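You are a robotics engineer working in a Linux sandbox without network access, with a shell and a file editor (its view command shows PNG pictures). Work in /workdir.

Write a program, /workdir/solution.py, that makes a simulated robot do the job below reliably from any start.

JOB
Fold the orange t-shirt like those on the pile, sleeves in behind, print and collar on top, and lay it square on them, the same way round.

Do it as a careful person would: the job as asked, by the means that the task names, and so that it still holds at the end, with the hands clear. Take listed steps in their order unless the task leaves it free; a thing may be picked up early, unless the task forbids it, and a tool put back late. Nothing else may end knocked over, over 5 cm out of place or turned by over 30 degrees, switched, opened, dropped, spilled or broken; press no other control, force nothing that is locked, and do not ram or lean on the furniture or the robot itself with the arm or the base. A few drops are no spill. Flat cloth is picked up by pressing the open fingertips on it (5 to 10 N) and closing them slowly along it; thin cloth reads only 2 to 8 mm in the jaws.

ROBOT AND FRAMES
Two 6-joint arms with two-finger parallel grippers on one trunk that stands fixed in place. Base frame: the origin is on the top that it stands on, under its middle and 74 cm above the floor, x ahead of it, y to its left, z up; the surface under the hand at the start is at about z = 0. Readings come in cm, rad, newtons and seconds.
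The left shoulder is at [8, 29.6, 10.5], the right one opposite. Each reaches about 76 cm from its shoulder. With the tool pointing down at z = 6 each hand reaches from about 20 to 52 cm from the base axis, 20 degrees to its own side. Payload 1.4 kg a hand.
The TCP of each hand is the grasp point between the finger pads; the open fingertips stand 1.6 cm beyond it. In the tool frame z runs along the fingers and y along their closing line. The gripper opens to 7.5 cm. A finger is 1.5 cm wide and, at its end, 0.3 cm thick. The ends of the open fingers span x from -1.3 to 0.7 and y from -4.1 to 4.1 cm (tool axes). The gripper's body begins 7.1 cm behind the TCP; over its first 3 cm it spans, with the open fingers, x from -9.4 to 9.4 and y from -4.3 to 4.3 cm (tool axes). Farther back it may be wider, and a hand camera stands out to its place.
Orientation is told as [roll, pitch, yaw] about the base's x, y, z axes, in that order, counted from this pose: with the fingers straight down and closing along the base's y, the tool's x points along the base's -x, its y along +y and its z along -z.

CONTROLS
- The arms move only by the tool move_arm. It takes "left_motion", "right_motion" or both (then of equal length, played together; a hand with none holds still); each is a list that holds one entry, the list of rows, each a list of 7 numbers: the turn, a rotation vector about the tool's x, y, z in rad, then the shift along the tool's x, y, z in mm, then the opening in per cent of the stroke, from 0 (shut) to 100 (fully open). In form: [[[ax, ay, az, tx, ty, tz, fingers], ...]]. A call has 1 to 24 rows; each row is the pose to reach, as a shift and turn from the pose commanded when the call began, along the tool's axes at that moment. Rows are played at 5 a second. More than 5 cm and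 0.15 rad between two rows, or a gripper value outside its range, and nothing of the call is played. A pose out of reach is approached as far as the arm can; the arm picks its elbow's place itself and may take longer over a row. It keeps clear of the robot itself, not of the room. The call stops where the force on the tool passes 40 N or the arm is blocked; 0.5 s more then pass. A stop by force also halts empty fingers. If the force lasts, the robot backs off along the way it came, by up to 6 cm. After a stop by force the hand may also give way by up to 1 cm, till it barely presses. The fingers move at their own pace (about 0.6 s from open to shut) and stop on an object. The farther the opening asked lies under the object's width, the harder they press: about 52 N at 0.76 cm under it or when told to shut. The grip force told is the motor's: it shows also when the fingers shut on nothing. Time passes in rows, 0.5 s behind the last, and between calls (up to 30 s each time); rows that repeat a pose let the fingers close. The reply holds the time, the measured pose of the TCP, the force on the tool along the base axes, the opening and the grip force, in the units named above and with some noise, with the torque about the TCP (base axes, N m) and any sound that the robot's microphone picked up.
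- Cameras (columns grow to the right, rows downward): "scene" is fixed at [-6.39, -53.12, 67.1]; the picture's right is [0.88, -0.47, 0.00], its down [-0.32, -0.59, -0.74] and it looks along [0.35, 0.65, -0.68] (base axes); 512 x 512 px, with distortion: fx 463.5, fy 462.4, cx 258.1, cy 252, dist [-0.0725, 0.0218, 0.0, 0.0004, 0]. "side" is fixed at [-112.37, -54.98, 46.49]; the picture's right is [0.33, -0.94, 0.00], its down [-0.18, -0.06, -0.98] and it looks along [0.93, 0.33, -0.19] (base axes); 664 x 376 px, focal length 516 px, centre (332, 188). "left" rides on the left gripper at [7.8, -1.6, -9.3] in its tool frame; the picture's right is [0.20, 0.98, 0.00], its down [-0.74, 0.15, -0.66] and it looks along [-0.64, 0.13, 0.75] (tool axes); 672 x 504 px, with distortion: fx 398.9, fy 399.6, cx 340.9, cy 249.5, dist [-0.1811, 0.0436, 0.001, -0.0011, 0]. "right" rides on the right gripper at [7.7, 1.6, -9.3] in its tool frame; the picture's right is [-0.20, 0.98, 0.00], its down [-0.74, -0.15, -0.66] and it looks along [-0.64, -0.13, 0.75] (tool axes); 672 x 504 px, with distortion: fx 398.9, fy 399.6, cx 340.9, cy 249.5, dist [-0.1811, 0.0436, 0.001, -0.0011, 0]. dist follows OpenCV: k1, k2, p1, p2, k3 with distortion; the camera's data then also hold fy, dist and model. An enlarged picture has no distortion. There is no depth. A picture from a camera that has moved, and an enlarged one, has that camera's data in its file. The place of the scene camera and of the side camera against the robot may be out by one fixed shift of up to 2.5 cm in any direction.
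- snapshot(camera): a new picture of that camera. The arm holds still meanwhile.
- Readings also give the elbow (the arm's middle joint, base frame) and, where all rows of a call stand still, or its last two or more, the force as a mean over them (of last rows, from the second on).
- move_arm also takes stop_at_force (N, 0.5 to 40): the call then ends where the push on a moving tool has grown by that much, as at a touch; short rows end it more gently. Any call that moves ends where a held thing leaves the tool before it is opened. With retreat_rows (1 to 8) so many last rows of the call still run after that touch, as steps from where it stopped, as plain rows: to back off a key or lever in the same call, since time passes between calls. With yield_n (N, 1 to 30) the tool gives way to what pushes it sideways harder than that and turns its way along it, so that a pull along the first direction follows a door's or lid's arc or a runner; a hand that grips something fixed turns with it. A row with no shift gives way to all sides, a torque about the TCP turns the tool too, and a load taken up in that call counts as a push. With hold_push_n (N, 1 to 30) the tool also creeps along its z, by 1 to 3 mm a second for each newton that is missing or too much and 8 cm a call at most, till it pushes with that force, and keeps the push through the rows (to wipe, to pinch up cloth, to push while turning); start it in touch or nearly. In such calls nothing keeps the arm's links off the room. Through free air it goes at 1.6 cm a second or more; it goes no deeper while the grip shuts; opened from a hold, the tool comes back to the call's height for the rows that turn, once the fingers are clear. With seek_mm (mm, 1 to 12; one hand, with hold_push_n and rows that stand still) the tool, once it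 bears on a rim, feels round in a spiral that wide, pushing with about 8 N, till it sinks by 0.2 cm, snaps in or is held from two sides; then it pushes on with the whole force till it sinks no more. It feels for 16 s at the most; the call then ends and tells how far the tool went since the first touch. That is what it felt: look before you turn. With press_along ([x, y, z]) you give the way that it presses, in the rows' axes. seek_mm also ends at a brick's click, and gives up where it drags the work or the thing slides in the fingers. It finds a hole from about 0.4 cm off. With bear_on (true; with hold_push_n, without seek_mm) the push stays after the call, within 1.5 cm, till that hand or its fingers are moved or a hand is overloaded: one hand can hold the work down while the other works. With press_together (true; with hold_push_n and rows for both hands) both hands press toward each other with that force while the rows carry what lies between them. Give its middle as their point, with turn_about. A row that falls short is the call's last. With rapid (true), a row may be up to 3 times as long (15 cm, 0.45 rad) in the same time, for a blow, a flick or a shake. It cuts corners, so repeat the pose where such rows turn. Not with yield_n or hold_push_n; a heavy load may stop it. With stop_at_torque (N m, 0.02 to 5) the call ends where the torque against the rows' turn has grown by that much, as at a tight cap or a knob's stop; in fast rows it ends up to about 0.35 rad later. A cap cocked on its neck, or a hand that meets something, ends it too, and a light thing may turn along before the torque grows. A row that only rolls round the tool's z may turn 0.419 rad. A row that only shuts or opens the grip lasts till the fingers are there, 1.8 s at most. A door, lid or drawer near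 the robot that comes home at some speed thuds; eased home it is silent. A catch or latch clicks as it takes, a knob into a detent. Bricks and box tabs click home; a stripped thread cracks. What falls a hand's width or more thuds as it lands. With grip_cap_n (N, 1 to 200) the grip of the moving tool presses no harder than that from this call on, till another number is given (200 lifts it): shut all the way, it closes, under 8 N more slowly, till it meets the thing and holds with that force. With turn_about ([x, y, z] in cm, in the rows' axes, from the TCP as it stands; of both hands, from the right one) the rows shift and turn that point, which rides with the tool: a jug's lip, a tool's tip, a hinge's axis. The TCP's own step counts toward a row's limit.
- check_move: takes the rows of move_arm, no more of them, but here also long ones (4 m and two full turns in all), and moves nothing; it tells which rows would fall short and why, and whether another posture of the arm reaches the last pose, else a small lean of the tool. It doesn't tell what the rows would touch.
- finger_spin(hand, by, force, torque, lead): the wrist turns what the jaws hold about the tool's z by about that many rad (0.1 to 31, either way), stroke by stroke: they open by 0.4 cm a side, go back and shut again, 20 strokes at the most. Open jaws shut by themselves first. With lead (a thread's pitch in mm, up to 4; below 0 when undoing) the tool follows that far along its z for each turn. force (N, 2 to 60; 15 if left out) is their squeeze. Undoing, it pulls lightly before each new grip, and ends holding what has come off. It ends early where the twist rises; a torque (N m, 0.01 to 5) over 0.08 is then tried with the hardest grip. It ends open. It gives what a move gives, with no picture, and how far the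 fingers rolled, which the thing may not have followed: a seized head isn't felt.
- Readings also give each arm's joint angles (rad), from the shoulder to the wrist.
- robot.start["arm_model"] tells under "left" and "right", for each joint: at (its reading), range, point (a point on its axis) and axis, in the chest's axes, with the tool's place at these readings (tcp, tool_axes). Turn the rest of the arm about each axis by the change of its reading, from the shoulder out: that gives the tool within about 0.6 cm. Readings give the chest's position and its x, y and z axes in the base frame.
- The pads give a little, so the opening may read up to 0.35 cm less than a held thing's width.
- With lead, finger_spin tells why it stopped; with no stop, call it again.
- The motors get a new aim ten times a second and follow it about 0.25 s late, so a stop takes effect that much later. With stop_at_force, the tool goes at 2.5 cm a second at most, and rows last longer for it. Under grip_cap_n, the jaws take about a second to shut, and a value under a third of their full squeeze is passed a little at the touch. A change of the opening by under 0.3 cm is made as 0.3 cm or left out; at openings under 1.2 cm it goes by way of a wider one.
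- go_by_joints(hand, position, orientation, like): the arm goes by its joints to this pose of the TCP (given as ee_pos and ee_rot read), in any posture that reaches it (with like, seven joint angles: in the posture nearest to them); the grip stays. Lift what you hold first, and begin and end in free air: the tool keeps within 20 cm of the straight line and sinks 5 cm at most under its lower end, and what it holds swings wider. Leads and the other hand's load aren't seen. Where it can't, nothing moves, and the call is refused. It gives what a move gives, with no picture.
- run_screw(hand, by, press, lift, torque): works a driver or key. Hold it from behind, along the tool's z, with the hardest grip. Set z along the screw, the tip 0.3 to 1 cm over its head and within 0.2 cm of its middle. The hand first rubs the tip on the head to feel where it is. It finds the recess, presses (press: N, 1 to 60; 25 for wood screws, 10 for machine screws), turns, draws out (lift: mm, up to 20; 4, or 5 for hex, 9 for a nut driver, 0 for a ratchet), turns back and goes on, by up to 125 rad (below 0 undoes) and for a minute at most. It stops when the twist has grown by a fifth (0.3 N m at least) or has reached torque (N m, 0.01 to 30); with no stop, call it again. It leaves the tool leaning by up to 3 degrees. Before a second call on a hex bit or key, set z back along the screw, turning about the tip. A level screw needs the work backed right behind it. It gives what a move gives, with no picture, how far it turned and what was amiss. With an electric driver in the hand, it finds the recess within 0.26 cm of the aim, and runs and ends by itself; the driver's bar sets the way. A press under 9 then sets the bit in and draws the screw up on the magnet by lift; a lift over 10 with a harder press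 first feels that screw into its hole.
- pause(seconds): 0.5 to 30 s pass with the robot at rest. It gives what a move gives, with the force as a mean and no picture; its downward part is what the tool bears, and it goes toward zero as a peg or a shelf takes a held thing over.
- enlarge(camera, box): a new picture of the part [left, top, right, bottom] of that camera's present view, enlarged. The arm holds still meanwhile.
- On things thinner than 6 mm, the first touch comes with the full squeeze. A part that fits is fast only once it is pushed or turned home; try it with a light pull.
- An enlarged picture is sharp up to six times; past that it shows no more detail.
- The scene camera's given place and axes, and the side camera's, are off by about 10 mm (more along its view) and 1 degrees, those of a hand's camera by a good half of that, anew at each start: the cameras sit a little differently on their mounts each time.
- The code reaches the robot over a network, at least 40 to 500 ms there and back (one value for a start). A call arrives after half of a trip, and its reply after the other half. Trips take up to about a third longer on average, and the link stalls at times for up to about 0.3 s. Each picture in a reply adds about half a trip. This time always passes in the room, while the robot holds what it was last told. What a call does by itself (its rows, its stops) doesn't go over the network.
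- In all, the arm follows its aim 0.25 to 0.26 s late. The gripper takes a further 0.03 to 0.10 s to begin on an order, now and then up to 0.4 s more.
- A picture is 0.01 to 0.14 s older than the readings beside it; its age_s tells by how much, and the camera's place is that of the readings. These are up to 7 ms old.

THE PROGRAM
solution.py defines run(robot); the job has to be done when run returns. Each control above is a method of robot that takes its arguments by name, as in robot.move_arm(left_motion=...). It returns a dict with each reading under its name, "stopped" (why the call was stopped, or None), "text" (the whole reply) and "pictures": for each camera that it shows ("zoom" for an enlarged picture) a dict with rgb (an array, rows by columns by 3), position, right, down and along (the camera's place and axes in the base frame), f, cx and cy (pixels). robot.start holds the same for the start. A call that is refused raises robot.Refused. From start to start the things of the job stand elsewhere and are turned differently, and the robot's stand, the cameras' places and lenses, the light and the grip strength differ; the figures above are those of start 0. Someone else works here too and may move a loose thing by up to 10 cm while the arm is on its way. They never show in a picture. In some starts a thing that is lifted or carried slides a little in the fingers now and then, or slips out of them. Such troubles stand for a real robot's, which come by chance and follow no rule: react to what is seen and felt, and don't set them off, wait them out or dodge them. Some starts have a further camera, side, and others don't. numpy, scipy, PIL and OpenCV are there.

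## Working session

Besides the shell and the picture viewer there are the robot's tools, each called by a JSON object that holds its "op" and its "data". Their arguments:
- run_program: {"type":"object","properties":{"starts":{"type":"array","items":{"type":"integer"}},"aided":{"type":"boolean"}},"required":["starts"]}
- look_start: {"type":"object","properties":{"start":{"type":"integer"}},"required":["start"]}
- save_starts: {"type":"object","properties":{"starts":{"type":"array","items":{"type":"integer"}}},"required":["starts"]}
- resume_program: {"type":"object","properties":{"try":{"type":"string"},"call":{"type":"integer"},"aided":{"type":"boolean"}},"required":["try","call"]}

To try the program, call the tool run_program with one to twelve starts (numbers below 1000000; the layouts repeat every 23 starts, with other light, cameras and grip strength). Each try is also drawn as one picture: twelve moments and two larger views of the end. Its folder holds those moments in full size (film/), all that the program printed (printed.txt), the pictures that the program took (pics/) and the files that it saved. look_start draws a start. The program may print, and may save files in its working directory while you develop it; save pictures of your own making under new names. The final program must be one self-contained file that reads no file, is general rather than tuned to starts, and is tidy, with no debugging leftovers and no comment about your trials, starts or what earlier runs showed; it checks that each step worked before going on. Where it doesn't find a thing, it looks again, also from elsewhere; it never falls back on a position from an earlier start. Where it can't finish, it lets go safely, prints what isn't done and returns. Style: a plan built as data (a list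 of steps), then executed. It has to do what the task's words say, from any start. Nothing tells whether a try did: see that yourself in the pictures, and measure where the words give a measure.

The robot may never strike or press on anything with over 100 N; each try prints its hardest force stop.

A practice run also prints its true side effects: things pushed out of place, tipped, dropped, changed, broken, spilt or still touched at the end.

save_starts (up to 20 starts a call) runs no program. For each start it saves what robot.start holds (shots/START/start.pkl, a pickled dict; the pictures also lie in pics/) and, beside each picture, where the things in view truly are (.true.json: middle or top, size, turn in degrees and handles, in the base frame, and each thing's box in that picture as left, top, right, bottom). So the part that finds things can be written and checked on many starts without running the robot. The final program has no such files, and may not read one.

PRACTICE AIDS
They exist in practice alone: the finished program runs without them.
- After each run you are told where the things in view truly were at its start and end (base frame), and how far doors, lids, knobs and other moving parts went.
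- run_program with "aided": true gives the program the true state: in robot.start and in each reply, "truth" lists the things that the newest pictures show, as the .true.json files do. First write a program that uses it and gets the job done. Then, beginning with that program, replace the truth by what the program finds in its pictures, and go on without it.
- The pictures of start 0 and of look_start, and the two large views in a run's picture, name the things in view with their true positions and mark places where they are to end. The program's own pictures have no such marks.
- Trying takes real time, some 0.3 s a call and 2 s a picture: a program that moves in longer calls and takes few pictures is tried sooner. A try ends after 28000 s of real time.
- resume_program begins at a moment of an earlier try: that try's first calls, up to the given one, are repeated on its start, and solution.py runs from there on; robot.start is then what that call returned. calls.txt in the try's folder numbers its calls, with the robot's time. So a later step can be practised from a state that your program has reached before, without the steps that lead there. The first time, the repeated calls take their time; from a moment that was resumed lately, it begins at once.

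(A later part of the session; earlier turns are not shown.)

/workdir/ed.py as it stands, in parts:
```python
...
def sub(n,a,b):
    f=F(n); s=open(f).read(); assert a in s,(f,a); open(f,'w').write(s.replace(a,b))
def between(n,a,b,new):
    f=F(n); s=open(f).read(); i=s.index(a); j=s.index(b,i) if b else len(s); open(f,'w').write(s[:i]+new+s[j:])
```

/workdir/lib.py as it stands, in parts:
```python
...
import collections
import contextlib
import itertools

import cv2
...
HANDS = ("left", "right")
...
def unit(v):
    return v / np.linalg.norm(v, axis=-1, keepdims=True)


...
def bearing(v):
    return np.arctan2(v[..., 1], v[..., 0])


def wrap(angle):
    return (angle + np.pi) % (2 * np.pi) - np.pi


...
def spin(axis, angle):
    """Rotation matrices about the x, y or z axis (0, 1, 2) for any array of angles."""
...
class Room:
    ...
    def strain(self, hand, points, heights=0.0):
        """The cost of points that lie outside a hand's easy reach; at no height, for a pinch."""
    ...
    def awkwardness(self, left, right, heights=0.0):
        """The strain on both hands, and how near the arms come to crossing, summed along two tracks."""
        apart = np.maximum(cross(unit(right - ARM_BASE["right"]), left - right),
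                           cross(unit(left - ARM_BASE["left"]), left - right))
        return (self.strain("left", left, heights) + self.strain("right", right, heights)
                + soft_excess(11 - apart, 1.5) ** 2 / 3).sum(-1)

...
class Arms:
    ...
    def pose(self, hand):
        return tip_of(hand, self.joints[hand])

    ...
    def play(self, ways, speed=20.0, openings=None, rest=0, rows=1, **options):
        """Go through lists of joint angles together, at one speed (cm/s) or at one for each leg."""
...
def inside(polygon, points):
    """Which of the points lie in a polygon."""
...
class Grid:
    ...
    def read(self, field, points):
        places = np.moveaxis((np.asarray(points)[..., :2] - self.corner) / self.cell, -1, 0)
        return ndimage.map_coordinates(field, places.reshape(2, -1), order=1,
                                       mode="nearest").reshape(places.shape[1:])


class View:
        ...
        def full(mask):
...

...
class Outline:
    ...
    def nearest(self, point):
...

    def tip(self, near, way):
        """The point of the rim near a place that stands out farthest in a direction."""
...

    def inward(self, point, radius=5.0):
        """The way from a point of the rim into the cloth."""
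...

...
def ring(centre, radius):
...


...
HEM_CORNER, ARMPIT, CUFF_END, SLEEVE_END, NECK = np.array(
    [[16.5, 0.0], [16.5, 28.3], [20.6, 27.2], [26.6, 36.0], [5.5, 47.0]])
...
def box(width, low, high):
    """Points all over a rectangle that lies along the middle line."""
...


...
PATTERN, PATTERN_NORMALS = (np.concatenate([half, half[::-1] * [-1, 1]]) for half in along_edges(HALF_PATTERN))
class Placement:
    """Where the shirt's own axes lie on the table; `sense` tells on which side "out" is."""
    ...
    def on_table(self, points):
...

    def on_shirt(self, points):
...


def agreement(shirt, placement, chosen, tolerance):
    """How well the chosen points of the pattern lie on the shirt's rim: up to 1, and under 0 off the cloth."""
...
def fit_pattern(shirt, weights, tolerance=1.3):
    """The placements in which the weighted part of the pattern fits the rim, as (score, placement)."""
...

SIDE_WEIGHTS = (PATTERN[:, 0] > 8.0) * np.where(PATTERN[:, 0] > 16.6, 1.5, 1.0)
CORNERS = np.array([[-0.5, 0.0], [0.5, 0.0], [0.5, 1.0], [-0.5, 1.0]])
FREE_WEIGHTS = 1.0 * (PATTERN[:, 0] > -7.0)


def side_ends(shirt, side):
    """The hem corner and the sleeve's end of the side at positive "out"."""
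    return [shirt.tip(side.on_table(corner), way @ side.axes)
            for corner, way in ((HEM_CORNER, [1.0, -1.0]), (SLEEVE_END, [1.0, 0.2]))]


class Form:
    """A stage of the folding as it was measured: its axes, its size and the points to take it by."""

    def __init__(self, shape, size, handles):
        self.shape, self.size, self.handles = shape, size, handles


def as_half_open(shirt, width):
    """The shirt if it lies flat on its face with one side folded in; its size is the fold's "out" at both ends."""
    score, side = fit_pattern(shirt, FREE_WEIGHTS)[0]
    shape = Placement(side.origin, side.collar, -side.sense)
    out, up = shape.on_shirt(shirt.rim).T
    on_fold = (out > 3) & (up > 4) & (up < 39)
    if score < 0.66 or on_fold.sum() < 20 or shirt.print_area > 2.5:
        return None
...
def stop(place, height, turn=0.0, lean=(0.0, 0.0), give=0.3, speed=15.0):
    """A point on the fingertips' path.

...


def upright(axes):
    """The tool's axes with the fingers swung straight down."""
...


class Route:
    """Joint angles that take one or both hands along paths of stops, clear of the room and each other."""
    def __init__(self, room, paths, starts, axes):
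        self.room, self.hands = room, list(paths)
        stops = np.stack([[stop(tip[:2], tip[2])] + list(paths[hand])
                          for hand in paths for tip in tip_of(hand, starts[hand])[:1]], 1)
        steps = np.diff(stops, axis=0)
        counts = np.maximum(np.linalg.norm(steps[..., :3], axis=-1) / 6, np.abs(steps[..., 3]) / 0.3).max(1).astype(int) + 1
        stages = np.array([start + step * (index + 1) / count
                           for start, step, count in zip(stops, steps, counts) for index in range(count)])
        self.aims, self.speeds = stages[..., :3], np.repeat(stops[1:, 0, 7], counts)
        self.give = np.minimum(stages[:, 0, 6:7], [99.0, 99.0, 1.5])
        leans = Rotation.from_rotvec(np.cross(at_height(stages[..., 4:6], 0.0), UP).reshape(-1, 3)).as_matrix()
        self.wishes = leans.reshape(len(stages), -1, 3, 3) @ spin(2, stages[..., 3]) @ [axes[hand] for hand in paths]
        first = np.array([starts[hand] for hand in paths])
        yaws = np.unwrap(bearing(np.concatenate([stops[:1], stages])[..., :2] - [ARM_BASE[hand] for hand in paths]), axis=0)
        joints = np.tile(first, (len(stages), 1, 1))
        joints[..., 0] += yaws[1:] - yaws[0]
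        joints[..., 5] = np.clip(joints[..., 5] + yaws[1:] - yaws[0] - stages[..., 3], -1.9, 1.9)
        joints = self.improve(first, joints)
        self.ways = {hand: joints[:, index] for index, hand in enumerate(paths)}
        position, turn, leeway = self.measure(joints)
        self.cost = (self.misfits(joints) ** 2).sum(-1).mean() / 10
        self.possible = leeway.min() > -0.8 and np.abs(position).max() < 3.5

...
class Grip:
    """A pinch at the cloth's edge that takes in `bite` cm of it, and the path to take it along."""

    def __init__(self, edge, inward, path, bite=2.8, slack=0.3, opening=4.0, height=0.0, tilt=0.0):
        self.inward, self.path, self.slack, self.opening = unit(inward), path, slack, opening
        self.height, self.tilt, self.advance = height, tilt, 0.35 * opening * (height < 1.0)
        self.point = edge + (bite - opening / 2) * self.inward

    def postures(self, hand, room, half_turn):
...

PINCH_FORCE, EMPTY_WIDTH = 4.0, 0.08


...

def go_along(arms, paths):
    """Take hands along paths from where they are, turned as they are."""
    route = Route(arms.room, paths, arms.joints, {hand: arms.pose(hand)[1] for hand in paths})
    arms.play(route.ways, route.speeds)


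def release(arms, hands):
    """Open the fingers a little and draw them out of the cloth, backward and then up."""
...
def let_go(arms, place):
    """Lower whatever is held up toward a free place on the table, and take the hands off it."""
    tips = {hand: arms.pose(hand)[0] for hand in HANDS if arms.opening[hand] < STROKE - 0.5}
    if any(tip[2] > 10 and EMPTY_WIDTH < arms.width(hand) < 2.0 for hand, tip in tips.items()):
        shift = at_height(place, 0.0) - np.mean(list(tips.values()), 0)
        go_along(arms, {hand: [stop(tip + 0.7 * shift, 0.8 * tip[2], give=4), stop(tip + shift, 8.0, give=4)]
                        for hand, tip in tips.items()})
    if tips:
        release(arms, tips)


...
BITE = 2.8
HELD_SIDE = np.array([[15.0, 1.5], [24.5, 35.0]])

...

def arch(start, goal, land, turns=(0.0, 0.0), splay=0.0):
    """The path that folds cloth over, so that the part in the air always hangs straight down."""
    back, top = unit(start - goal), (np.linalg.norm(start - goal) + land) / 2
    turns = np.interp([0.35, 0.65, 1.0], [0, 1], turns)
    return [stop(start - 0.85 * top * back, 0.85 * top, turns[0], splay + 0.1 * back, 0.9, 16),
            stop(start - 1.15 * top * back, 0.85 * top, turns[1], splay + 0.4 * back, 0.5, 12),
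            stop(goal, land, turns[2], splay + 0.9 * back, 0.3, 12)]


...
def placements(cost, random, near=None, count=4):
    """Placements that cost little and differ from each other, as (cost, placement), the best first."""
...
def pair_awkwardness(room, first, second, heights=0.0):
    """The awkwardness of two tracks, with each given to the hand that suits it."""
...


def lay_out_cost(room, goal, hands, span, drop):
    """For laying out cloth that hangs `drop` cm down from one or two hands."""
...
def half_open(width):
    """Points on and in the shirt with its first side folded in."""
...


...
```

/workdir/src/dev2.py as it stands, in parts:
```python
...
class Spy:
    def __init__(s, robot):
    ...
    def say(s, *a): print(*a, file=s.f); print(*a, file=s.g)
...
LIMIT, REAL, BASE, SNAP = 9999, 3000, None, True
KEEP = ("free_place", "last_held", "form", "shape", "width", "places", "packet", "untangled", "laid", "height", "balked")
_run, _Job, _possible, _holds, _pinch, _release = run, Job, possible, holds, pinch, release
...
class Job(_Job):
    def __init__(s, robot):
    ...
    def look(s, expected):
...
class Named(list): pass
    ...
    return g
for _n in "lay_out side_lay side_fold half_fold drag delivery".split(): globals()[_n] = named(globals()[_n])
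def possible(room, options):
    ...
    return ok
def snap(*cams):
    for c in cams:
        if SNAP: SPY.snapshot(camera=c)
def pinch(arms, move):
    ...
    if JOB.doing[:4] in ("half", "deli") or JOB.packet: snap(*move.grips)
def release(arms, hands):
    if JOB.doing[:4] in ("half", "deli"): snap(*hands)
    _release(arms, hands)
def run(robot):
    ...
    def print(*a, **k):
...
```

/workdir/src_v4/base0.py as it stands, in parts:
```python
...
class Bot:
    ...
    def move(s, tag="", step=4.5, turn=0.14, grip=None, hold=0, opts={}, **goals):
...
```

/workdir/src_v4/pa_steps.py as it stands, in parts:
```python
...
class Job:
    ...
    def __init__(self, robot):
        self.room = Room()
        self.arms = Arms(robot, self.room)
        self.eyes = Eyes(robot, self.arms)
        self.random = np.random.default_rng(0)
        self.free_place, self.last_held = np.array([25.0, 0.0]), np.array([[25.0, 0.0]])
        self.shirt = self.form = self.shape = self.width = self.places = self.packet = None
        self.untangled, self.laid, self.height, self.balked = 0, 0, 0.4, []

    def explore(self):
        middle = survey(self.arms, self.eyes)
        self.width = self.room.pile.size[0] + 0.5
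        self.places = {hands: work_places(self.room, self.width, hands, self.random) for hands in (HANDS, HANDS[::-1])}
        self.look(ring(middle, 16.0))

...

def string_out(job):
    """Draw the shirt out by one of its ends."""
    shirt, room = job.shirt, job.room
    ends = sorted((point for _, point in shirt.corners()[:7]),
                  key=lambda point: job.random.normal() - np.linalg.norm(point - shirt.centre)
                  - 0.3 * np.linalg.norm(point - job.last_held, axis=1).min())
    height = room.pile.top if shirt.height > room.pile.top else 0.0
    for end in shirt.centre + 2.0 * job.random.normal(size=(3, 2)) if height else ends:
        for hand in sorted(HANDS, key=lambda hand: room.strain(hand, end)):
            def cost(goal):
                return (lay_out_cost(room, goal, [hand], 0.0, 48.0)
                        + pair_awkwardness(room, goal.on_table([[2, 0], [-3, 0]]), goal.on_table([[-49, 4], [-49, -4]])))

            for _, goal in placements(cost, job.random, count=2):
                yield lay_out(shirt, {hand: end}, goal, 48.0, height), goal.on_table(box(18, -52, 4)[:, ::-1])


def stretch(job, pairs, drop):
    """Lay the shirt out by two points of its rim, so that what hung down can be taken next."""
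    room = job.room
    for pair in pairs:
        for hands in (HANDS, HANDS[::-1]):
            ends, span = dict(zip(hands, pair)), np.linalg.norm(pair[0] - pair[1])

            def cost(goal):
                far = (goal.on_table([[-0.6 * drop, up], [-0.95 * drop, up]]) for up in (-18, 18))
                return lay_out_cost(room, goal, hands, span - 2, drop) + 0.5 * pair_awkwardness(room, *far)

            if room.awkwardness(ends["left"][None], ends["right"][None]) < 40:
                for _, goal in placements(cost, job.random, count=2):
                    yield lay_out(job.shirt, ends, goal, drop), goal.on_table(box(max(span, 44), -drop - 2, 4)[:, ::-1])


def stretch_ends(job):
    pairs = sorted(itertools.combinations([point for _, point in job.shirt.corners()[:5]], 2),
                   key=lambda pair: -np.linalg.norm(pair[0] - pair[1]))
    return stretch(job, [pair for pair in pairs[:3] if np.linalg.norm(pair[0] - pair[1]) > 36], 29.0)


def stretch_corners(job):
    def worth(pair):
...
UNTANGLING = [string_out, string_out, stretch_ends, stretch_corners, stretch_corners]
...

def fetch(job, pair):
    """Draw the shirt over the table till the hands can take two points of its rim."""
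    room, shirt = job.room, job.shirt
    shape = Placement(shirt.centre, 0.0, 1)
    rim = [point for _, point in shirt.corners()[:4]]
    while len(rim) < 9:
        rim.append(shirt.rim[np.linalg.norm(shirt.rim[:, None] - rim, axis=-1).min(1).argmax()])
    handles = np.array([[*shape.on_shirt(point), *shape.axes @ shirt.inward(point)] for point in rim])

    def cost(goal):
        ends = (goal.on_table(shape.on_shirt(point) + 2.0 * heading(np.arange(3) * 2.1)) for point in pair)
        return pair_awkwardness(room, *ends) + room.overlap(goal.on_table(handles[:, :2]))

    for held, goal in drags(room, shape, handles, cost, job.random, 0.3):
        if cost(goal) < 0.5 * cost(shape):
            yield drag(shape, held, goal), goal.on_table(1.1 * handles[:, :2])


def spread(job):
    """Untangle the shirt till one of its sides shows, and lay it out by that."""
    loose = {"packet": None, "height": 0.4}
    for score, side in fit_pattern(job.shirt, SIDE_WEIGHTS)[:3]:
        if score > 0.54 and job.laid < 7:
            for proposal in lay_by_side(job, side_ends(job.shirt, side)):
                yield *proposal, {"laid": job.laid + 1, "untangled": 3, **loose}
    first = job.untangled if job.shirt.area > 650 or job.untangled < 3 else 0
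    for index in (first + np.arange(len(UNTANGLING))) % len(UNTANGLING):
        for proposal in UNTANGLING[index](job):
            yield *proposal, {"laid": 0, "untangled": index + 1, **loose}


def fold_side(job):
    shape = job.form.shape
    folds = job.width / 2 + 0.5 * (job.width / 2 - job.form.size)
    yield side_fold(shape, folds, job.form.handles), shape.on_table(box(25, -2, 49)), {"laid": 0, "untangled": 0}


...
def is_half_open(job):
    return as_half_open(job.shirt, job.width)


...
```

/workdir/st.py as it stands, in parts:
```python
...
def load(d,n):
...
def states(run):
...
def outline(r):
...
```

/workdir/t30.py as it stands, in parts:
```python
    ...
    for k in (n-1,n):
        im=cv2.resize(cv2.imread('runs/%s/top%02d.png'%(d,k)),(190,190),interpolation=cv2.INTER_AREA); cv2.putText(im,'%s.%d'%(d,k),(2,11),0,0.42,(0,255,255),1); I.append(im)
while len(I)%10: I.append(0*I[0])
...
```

```bash
cd /workdir && python3 - <<'E'
import pickle
o=pickle.load(open('runs/036_start24/state12.pkl','rb')); print(o['truth']); print(o['piles'])
E
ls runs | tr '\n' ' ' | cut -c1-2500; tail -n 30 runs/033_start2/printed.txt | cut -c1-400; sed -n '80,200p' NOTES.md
```

```text
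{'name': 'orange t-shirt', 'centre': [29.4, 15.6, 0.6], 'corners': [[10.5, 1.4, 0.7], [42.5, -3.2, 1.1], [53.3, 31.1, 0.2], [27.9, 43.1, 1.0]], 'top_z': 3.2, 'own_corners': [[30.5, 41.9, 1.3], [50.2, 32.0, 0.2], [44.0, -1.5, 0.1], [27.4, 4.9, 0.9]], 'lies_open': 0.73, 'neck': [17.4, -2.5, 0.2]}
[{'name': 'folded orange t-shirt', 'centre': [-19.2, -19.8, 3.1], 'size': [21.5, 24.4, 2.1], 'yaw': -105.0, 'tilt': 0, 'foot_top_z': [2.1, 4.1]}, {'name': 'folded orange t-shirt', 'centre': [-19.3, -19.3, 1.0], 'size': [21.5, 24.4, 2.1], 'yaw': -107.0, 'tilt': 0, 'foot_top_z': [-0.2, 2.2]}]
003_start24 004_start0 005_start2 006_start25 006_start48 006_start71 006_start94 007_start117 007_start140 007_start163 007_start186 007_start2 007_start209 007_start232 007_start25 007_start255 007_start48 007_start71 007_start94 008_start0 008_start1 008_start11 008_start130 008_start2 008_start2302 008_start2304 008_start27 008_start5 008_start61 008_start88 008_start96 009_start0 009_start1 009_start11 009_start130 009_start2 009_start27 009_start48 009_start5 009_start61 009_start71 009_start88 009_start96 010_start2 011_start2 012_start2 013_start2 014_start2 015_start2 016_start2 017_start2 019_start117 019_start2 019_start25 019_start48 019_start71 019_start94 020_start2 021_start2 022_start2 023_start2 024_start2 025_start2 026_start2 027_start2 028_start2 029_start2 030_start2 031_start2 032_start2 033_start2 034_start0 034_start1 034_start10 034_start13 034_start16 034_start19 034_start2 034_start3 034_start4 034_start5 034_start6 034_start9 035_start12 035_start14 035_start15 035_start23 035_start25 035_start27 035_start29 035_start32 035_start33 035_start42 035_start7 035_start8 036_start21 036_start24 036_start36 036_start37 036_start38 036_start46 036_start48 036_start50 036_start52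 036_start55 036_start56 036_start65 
```

```bash
cd /workdir
cat > t32.py <<'E'
from st import *
import sys
o,u=PATTERN.T
W=((o>16)&(u>1)|(u>30)&(o>-8))*1.0
for run in sys.argv[1:]:
    out=[]
    for r in states(run):
        s=outline(r); K=np.array(r['truth']['own_corners'])[:,:2]; F=[]
        for sc,side in fit_pattern(s,W)[:2]:
            c,t=side_ends(s,side)
            F.append(dict(sc=sc,side=(side.origin,side.collar,side.sense),agree=agreement(s,side,o<99,1.3),tip=np.linalg.norm(K[2:]-side.on_table(SLEEVE_END),axis=1).min(),neck=np.linalg.norm(side.on_shirt(np.array(r['truth']['neck']))-[0,45.5]))) 
        out.append(dict(d=r['d'],n=r['n'],F=F,by=r['by'],next=r['next'],K=K,area=s.area,pr=s.print_area))
    pickle.dump(out,open('cache/tent_%s.pkl'%run,'wb'))
E
export OMP_NUM_THREADS=1; (python3 t32.py 035 & python3 t32.py 036 034; wait); cat > t33.py <<'E'
from st import *
R=sum((pickle.load(open('cache/tent_%s.pkl'%r,'rb')) for r in ('034','035','036')),[])
A=np.array([[r['F'][0]['sc'],r['F'][0]['neck'],r['F'][0]['tip']] for r in R])
for lo in np.arange(0.4,0.9,0.05):
    B=A[(A[:,0]>=lo)&(A[:,0]<lo+0.05)]; print('%.2f'%lo,len(B),'good',((B[:,1]<5)&(B[:,2]<6)).sum(),'neck only',((B[:,1]<5)&(B[:,2]>=6)).sum(),'flopped',((B[:,1]>=5)&(B[:,2]<6)&(B[:,1]<22)).sum())
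R=sorted((r for r in R if r['by'] and (r['d'][:3]!='036' or 'P' not in r['by'])),key=lambda r:-r['F'][0]['sc']); I=[]
for r in R[:60]:
    im=cv2.imread('runs/%s/top%02d.png'%(r['d'],r['n'])); f=r['F'][0]; s=outline(next(x for x in states(r['d'][:3]) if x['d']==r['d'] and x['n']==r['n']))
    p=Placement(*f['side']).on_table(PATTERN); cv2.polylines(im,[(200-(p-s.centre)[:,::-1]/0.18).astype(np.int32)],True,(0,255,0),2)
    im=cv2.resize(im,(190,190),interpolation=cv2.INTER_AREA); cv2.putText(im,'%s.%d s%d n%d'%(r['d'][:3]+'_'+r['d'][9:],r['n'],100*f['sc'],f['neck']),(2,11),0,0.45,(0,255,255),1); I.append(im)
cv2.imwrite('v/m.png',np.vstack([np.hstack(I[i:i+10]) for i in range(0,len(I),10)]))
E
rm -f v/m.png; python3 t33.py
```

```text
0.40 34 good 7 neck only 1 flopped 1
0.45 54 good 18 neck only 7 flopped 6
0.50 62 good 21 neck only 4 flopped 6
0.55 62 good 21 neck only 11 flopped 5
0.60 48 good 26 neck only 4 flopped 5
0.65 34 good 27 neck only 3 flopped 4
0.70 22 good 22 neck only 0 flopped 0
0.75 16 good 15 neck only 1 flopped 0
0.80 11 good 11 neck only 0 flopped 0
0.85 8 good 8 neck only 0 flopped 0
```

View /workdir/v/m.png

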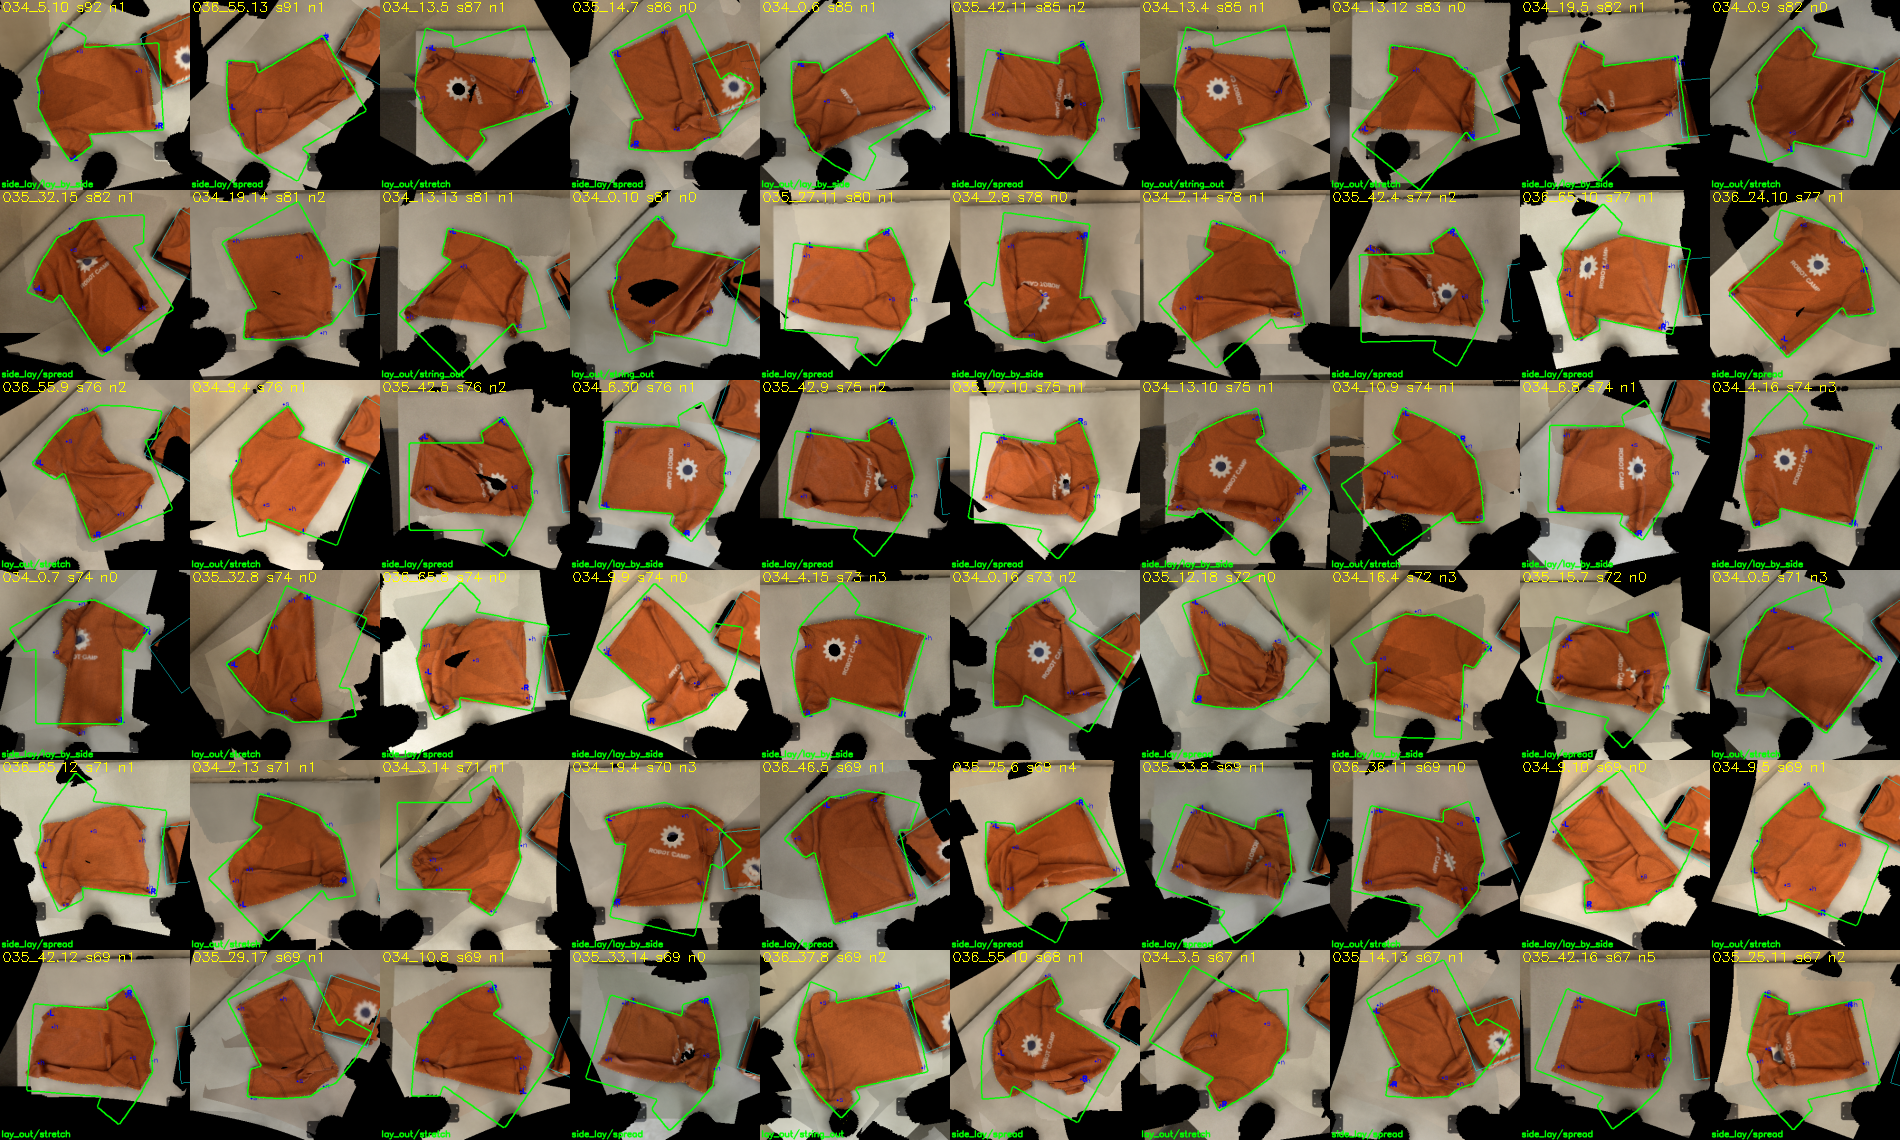

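```bash
cd /workdir && cat > t32.py <<'E'
from st import *
import sys
o,u=PATTERN.T
WS=dict(T=((o>16)&(u>1)|(u>30)&(o>-8))*1.0,B=((o>-8)&(o<16.6))*np.where(u>30,1.5,1.0))
for run in sys.argv[1:]:
    out=[]
    for r in states(run):
        s=outline(r); K=np.array(r['truth']['own_corners'])[:,:2]; F={}
        for k,W in WS.items():
          F[k]=[]
          for sc,side in fit_pattern(s,W)[:4]:
            c,t=side_ends(s,side); q=side.on_shirt(s.rim[::4]); beyond=np.linalg.norm(q[:,None]-PATTERN,axis=-1).min(1)*~inside(PATTERN,q)
            F[k].append(dict(sc=sc,side=(side.origin,side.collar,side.sense),beyond=np.clip((beyond-1.5)/4,0,1).mean(),corner=np.linalg.norm(side.on_shirt(c)-HEM_CORNER),hem=np.linalg.norm(K[:2]-c,axis=1).min(),neck=np.linalg.norm(side.on_shirt(np.array(r['truth']['neck']))-[0,45.5]))) 
        out.append(dict(d=r['d'],n=r['n'],F=F,by=r['by'],next=r['next'],K=K,area=s.area,pr=s.print_area))
    pickle.dump(out,open('cache/tent_%s.pkl'%run,'wb'))
E
export OMP_NUM_THREADS=1; (python3 t32.py 035 & python3 t32.py 036 034; wait); cat > t34.py <<'E'
from st import *
R=sum((pickle.load(open('cache/tent_%s.pkl'%r,'rb')) for r in ('034','035','036')),[])
for k in 'T','B','TB':
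  for a,b in ((0,0),(0.5,0),(1,0),(0.5,0.02)):
    v=lambda f:f['sc']-a*f['beyond']-b*max(f['corner']-3,0)
    A=np.array([[v(f),f['neck']<5,f['hem']<7] for r in R for f in [max(sum((r['F'][c] for c in k),[]),key=v)]])
    print(k,a,b,*['%.2f:%d/%d/%d'%(lo,B[:,1:].all(1).sum(),B[:,1].sum(),len(B)) for lo in np.arange(0.4,0.76,0.05) for B in [A[(A[:,0]>=lo)&(A[:,0]<lo+0.05+(lo>0.72))]]])
E
python3 t34.py
```

```text
T 0 0 0.40:8/8/34 0.45:18/25/54 0.50:20/25/62 0.55:28/32/62 0.60:25/30/48 0.65:25/30/34 0.70:20/22/22 0.75:35/37/37
T 0.5 0 0.40:10/11/33 0.45:17/23/50 0.50:20/27/76 0.55:31/34/51 0.60:20/25/36 0.65:26/30/34 0.70:19/21/21 0.75:35/37/37
T 1 0 0.40:9/11/35 0.45:18/24/60 0.50:20/25/62 0.55:30/35/50 0.60:18/21/30 0.65:26/30/34 0.70:19/21/21 0.75:35/37/37
T 0.5 0.02 0.40:11/17/42 0.45:18/23/46 0.50:17/20/62 0.55:19/20/38 0.60:25/29/35 0.65:15/17/17 0.70:19/19/19 0.75:28/29/29
B 0 0 0.40:14/15/43 0.45:16/18/31 0.50:8/11/19 0.55:5/6/14 0.60:8/9/11 0.65:10/10/12 0.70:13/13/14 0.75:29/29/29
B 0.5 0 0.40:14/17/43 0.45:16/18/26 0.50:9/11/17 0.55:4/5/14 0.60:8/9/10 0.65:11/11/13 0.70:12/12/13 0.75:29/29/29
B 1 0 0.40:16/18/36 0.45:15/16/25 0.50:9/12/18 0.55:4/5/13 0.60:9/10/11 0.65:10/10/12 0.70:12/12/13 0.75:29/29/29
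B 0.5 0.02 0.40:13/16/40 0.45:11/13/20 0.50:9/11/16 0.55:5/6/15 0.60:7/8/9 0.65:10/10/13 0.70:12/12/13 0.75:29/29/29
TB 0 0 0.40:8/8/34 0.45:17/23/50 0.50:17/23/61 0.55:23/27/61 0.60:24/29/44 0.65:21/26/32 0.70:24/26/27 0.75:48/50/50
TB 0.5 0 0.40:10/10/34 0.45:16/23/48 0.50:17/25/74 0.55:24/27/47 0.60:21/26/35 0.65:23/27/33 0.70:22/24/25 0.75:48/50/50
TB 1 0 0.40:9/10/36 0.45:16/22/57 0.50:18/24/61 0.55:23/28/45 0.60:20/23/31 0.65:22/26/32 0.70:22/24/25 0.75:48/50/50
TB 0.5 0.02 0.40:10/14/41 0.45:13/20/44 0.50:16/20/62 0.55:15/16/36 0.60:22/26/31 0.65:14/16/19 0.70:22/22/23 0.75:41/42/42
```

```bash
cd /workdir && rm -rf src_v5 && cp -r src src_v5 && cat ed.py && cat > /tmp/e.py <<'E'
import sys; sys.path.insert(0,'/workdir')
from ed import *
sub('p1','import contextlib\n','import contextlib\nimport copy\n')
between('p6','SIDE_WEIGHTS = ','class Form:','''CORNERS = np.array([[-0.5, 0.0], [0.5, 0.0], [0.5, 1.0], [-0.5, 1.0]])
FREE_WEIGHTS = 1.0 * (PATTERN[:, 0] > -7.5)
HEMLESS_WEIGHTS = FREE_WEIGHTS * (PATTERN[:, 1] > 1.0)
SLEEVELESS_WEIGHTS = FREE_WEIGHTS * (PATTERN[:, 0] < 16.6) * np.where(PATTERN[:, 1] > 30.0, 1.5, 1.0)


def side_ends(shirt, side):
    """The hem corner and the sleeve's end of the side at positive "out"."""
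    return [shirt.tip(side.on_table(corner), way @ side.axes)
            for corner, way in ((HEM_CORNER, [1.0, -1.0]), (SLEEVE_END, [1.0, 0.2]))]


def open_sides(shirt):
    """The placements whose side at positive "out" lies open from the hem to the neck, as (score, placement)."""
    fits = [(score - 0.02 * max(np.linalg.norm(side.on_shirt(side_ends(shirt, side)[0]) - HEM_CORNER) - 3.0, 0), side)
            for weights in (HEMLESS_WEIGHTS, SLEEVELESS_WEIGHTS) for score, side in fit_pattern(shirt, weights)[:3]]
    sides = []
    for score, side in sorted(fits, key=lambda fit: -fit[0]):
        if score > 0.58 and all(side.sense != other.sense and abs(wrap(side.collar - other.collar)) < 0.6 for _, other in sides):
            sides.append((score, side))
    return sides


''')
sub('p7','''    def __init__(self, edge, inward, path, bite=2.8, slack=0.3, opening=4.0, height=0.0, tilt=0.0):
        self.inward, self.path, self.slack, self.opening = unit(inward), path, slack, opening
        self.height, self.tilt, self.advance = height, tilt, 0.35 * opening * (height < 1.0)
        self.point = edge + (bite - opening / 2) * self.inward
''','''    def __init__(self, edge, inward, path=(), bite=2.8, slack=0.3, opening=4.0, height=0.0, tilt=0.0, advance=0.35):
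        self.inward, self.path, self.slack, self.opening = unit(inward), path, slack, opening
        self.height, self.tilt, self.advance = height, tilt, advance * opening * (height < 1.0)
        self.point, self.taut = edge + (bite - opening / 2) * self.inward, False
''')
sub('p7','''        self.room, self.hands = room, list(paths)
''','''        self.room, self.hands, self.axes = room, list(paths), axes
''')
sub('p7','''def go_along(arms, paths):
    """Take hands along paths from where they are, turned as they are."""
    route = Route(arms.room, paths, arms.joints, {hand: arms.pose(hand)[1] for hand in paths})
    arms.play(route.ways, route.speeds)
''','''def go_along(arms, paths, axes):
    """Take hands along paths from where they are, with their turns counted from some axes."""
    route = Route(arms.room, paths, arms.joints, axes)
    arms.play(route.ways, route.speeds)


def go_taut(arms, move):
    """Go to the paths' second stops, part the hands till the cloth holds them back, and go on at that span."""
    paths = np.array([grip.path for grip in move.grips.values()])
    middle, axes = paths[..., :3].mean(0), move.route.axes

    def apart(pose):
        return np.linalg.norm(pose("left")[0] - pose("right")[0])

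    def go(stops, spans):
        paths[:, stops, :3] = middle[stops] + np.reshape(spans, (-1, 1)) / 2 * unit(paths[:, stops, :3] - middle[stops])
        go_along(arms, dict(zip(move.grips, paths[:, stops])), axes)

    go([0, 1], apart(arms.pose) + np.array([1.0, 6.0]))
    axes = {hand: spin(2, paths[0, 1, 3]) @ axes[hand] for hand in axes}
    paths[..., 3] = 0.0
    while apart(arms.pose) - apart(arms.measured) < TAUT_LAG and apart(arms.measured) < WIDEST_SPAN - 2.0:
        go([1], min(apart(arms.pose) + 7.0, WIDEST_SPAN + 3.0))
        if apart(arms.pose) > WIDEST_SPAN or apart(arms.pose) < np.linalg.norm(np.ptp(paths[:, 1, :3], axis=0)) - 2.0:
            break
    go(slice(2, None), apart(arms.measured) + np.r_[np.full(paths.shape[1] - 4, 1.0), 0.3, -0.3])
''')
sub('p7','PINCH_FORCE, EMPTY_WIDTH = 4.0, 0.08','PINCH_FORCE, EMPTY_WIDTH = 4.0, 0.08\nTAUT_LAG, WIDEST_SPAN = 3.5, 54.0')
sub('p7','''        go_along(arms, paths)


def perform(arms, move):
    pinch(arms, move)
    arms.play(move.route.ways, move.route.speeds)
''','''        go_along(arms, paths, {hand: arms.pose(hand)[1] for hand in hands})


def perform(arms, move):
    pinch(arms, move)
    if any(grip.taut for grip in move.grips.values()):
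        go_taut(arms, move)
    else:
        arms.play(move.route.ways, move.route.speeds)
''')
sub('p7','''                        for hand, tip in tips.items()})
''','''                        for hand, tip in tips.items()}, {hand: upright(arms.pose(hand)[1]) for hand in tips})
''')
between('p8','HELD_SIDE = ','def arch(','''FOLD_LINE_MIDDLE, FOLD_LINE_SPAN, FOLD_LINE_DROP = 22.3, 40.5, 38.0


def either_way(grips):
    return [dict(zip(hands, grips)) for hands in (HANDS, HANDS[::-1])]


def end_grip(shirt, end, height=0.0):
    return Grip(end, shirt.inward(end), bite=3.2, slack=0.8, opening=4.5, height=height)


def fold_line_grips(shirt, side, width):
    """Pairs of grips at the hem and the shoulder of a side, each with whether both lie on its fold line."""
    corner, (out, up) = side_ends(shirt, side)[0], side.axes

    def ridge(edge, inward):
        return Grip(shirt.nearest(edge) + 2.5 * inward, -out, bite=2.0, slack=0.5, advance=0.02)

    shoulder = ridge(side.on_table([width / 2 + 0.8, 44.4]), -up)
    hem = [corner - distance * out for distance in (HEM_CORNER[0] - width / 2, 13.0)]
    if all(np.linalg.norm(shirt.nearest(point) - point) < 0.6 + 0.2 * np.linalg.norm(point - corner) for point in hem):
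        yield (ridge(hem[0], up), shoulder), True
    yield (Grip(corner, shirt.inward(corner) + up, bite=3.0, slack=0.7), shoulder), False


def lay_out(grips, goal, drop, span=0.0):
    """Hang cloth up by one or two grips, given by hand, and lay it down toward a line."""
    points = [grip.point for grip in grips.values()]
    turn = wrap(goal.collar - bearing(points[-1] - points[0])) if span else 0.0
    grips = {hand: copy.copy(grip) for hand, grip in grips.items()}
    for grip, up in zip(grips.values(), (-span / 2, span / 2)):
        grip.taut = span > 0
        grip.path = [stop(grip.point, 12 + 6 * grip.height, give=3, speed=18)] + [
            stop(goal.on_table([out, up]), z, turn, lean * goal.axes[0], give, speed) for out, z, lean, give, speed in (
                (8 - drop, drop + 7, 0, 5, 25), (-3 - drop, drop + 4.5, -0.2, 2.5, 15), (-0.45 * drop, 0.45 * drop + 3.5, -0.3, 1.5, 18),
                (-5, 9, -0.5, 1.0, 18), (-1.2, 4, -0.7, 1.0, 13), (-1.2, 1.5, -0.8, 0.7, 12))]
    return [grips]


''')
between('pa','def string_out(','def fetch(','''def string_out(job):
    """Draw the shirt out by one of its ends."""
    shirt, room = job.shirt, job.room
    ends = sorted((point for _, point in shirt.corners()[:7]),
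                  key=lambda point: job.random.normal() - np.linalg.norm(point - shirt.centre)
                  - 0.3 * np.linalg.norm(point - job.last_held, axis=1).min())
    height = room.pile.top if shirt.height > room.pile.top else 0.0
    for end in shirt.centre + 2.0 * job.random.normal(size=(3, 2)) if height else ends:
        for hand in sorted(HANDS, key=lambda hand: room.strain(hand, end)):
            def cost(goal):
                return (lay_out_cost(room, goal, [hand], 0.0, 48.0)
                        + pair_awkwardness(room, goal.on_table([[2, 0], [-3, 0]]), goal.on_table([[-49, 4], [-49, -4]])))

            for _, goal in placements(cost, job.random, count=2):
                yield lay_out({hand: end_grip(shirt, end, height)}, goal, 47.0), goal.on_table(box(18, -52, 4)[:, ::-1])


def stretch(job):
    """Lay the shirt out by two points of its rim that lie far apart, so that what hung down can be taken next.

    That leads to its sleeves' ends and then to a diagonal, whose sleeve should be in the hand that suits the work place."""
    room, shirt = job.room, job.shirt
    corners = [(angle, point, np.linalg.norm(point - job.last_held, axis=1).min() < 8.0) for angle, point in shirt.corners()[:7]]
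    choices = []
    for first, second in itertools.permutations(corners, 2):
        ends, span = dict(zip(job.hands, (first[1], second[1]))), np.linalg.norm(first[1] - second[1])
        if span > 22 and room.awkwardness(ends["left"][None], ends["right"][None]) < 40:
            choices.append((span + 4.0 * (min(first[0], 1.3) + min(second[0], 1.3)) + 1.5 * job.random.normal()
                            + second[2] * (-15.0 if first[2] else 4.0), span, ends))
    for _, span, ends in sorted(choices, key=lambda choice: -choice[0])[:6]:
        span = np.clip(span + 3.0, 42.0, 51.0)

        def cost(goal):
            far = (goal.on_table([[0, sign * span / 2], [-32, sign * 15]]) for sign in (-1, 1))
            return lay_out_cost(room, goal, job.hands, span, 35.0) + 0.7 * room.awkwardness(**dict(zip(job.hands, far)))

        for _, goal in placements(cost, job.random, count=2):
            yield (lay_out({hand: end_grip(shirt, end) for hand, end in ends.items()}, goal, 36.0, span),
                   goal.on_table(box(52, -38, 4)[:, ::-1]))


def lay_by_side(job, side):
    """Lay the shirt out at a work place by the hem and the shoulder of one side, which folds that side in.

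    The side falls onto the shirt's upper face if the shirt is turned over on the way."""
    least = job.places[job.hands][0][0]
    for grips, on_line in fold_line_grips(job.shirt, side, job.width):
        for cost, goal, hands in sorted(((cost + 3.0 * (goal.sense == side.sense), goal, hands)
                                         for hands in job.places for cost, goal in job.places[hands]), key=lambda place: place[0]):
            line = Placement(goal.on_table([job.width / 2, FOLD_LINE_MIDDLE]), goal.collar, goal.sense)
            if cost < least + 15.0:
                yield (lay_out(dict(zip(hands, grips)), line, FOLD_LINE_DROP, FOLD_LINE_SPAN), goal.on_table(half_open(job.width)),
                       {"side_on_top": on_line and goal.sense != side.sense})


''')
between('pa','def spread(','def fold_side(','''def spread(job):
    """Untangle the shirt till one of its sides lies open, and lay it out by that."""
    loose = {"packet": None, "height": 0.4, "side_on_top": False}
    sides = open_sides(job.shirt) if job.laid < 8 else []
    for _, side in sides:
        for options, covered, known in lay_by_side(job, side):
            yield options, covered, {**loose, **known, "laid": job.laid + 1, "untangled": 2}
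    for score, side in sides:
        if score > 0.68:
            for proposal in fetch(job, [grip.point for grip in next(fold_line_grips(job.shirt, side, job.width))[0]]):
                yield *proposal, {**loose, "laid": job.laid + 3}
    first = job.untangled if job.shirt.area > 550 or job.untangled < 3 else 0
    for index in (first % len(UNTANGLING), 2 * (UNTANGLING[first % len(UNTANGLING)] is string_out)):
        for proposal in UNTANGLING[index](job):
            yield *proposal, {**loose, "laid": 0, "untangled": index + 1}


''')
sub('pa','def spread(job):','UNTANGLING = [string_out] * 2 + [stretch] * 7\n\n\ndef spread(job):')
sub('pa','''self.places = self.packet = None
        self.untangled, self.laid, self.height, self.balked = 0, 0, 0.4, []''','''self.places = self.hands = self.packet = None
        self.untangled, self.laid, self.side_on_top, self.height, self.balked = 0, 0, False, 0.4, []''')
sub('pa','''        self.look(ring(middle, 16.0))''','''        self.hands = min(self.places, key=lambda hands: self.places[hands][0][0])
        self.look(ring(middle, 16.0))''')
sub('pa','self.width = self.room.pile.size[0] + 0.5','self.width = self.room.pile.size[0] - 0.5')
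sub('pa','    return as_half_open(job.shirt, job.width)','    return as_half_open(job.shirt, job.width) if job.side_on_top else None')
s=open('src/dev2.py').read()
s=s.replace('"lay_out side_lay side_fold','"lay_out side_fold').replace('"height", "balked")','"height", "balked", "hands", "side_on_top")')
s=s.replace('def release(arms, hands):\n','def release(arms, hands):\n    if JOB.doing[:7] == "lay_out" and len(hands) == 2: SPY.say("   span %.1f" % np.linalg.norm(arms.pose("left")[0] - arms.pose("right")[0]))\n')
s=s.replace('def snap(*cams):','''_open_sides = open_sides
def open_sides(shirt):
    r = _open_sides(shirt); t = SPY.truth
    if r: SPY.say("   sides", *["%.2f n%.0f" % (sc, np.linalg.norm(side.on_shirt(np.array(t["neck"])) - [0, 45.5]) if t else 0) for sc, side in r])
    return r
def snap(*cams):''')
open('src/dev2.py','w').write(s)
E
python3 /tmp/e.py; sed -n '/^def fold_side/,/^def slide/p' src/pa_steps.py
```

```text
import glob
def F(n): return glob.glob('/workdir/src/%s*.py'%n)[0]
def sub(n,a,b):
    f=F(n); s=open(f).read(); assert a in s,(f,a); open(f,'w').write(s.replace(a,b))
def between(n,a,b,new):
    f=F(n); s=open(f).read(); i=s.index(a); j=s.index(b,i) if b else len(s); open(f,'w').write(s[:i]+new+s[j:])
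def fold_side(job):
    shape = job.form.shape
    folds = job.width / 2 + 0.5 * (job.width / 2 - job.form.size)
    yield side_fold(shape, folds, job.form.handles), shape.on_table(box(25, -2, 49)), {"laid": 0, "untangled": 0}


def slide(job, handles, cost, next_moves):
```

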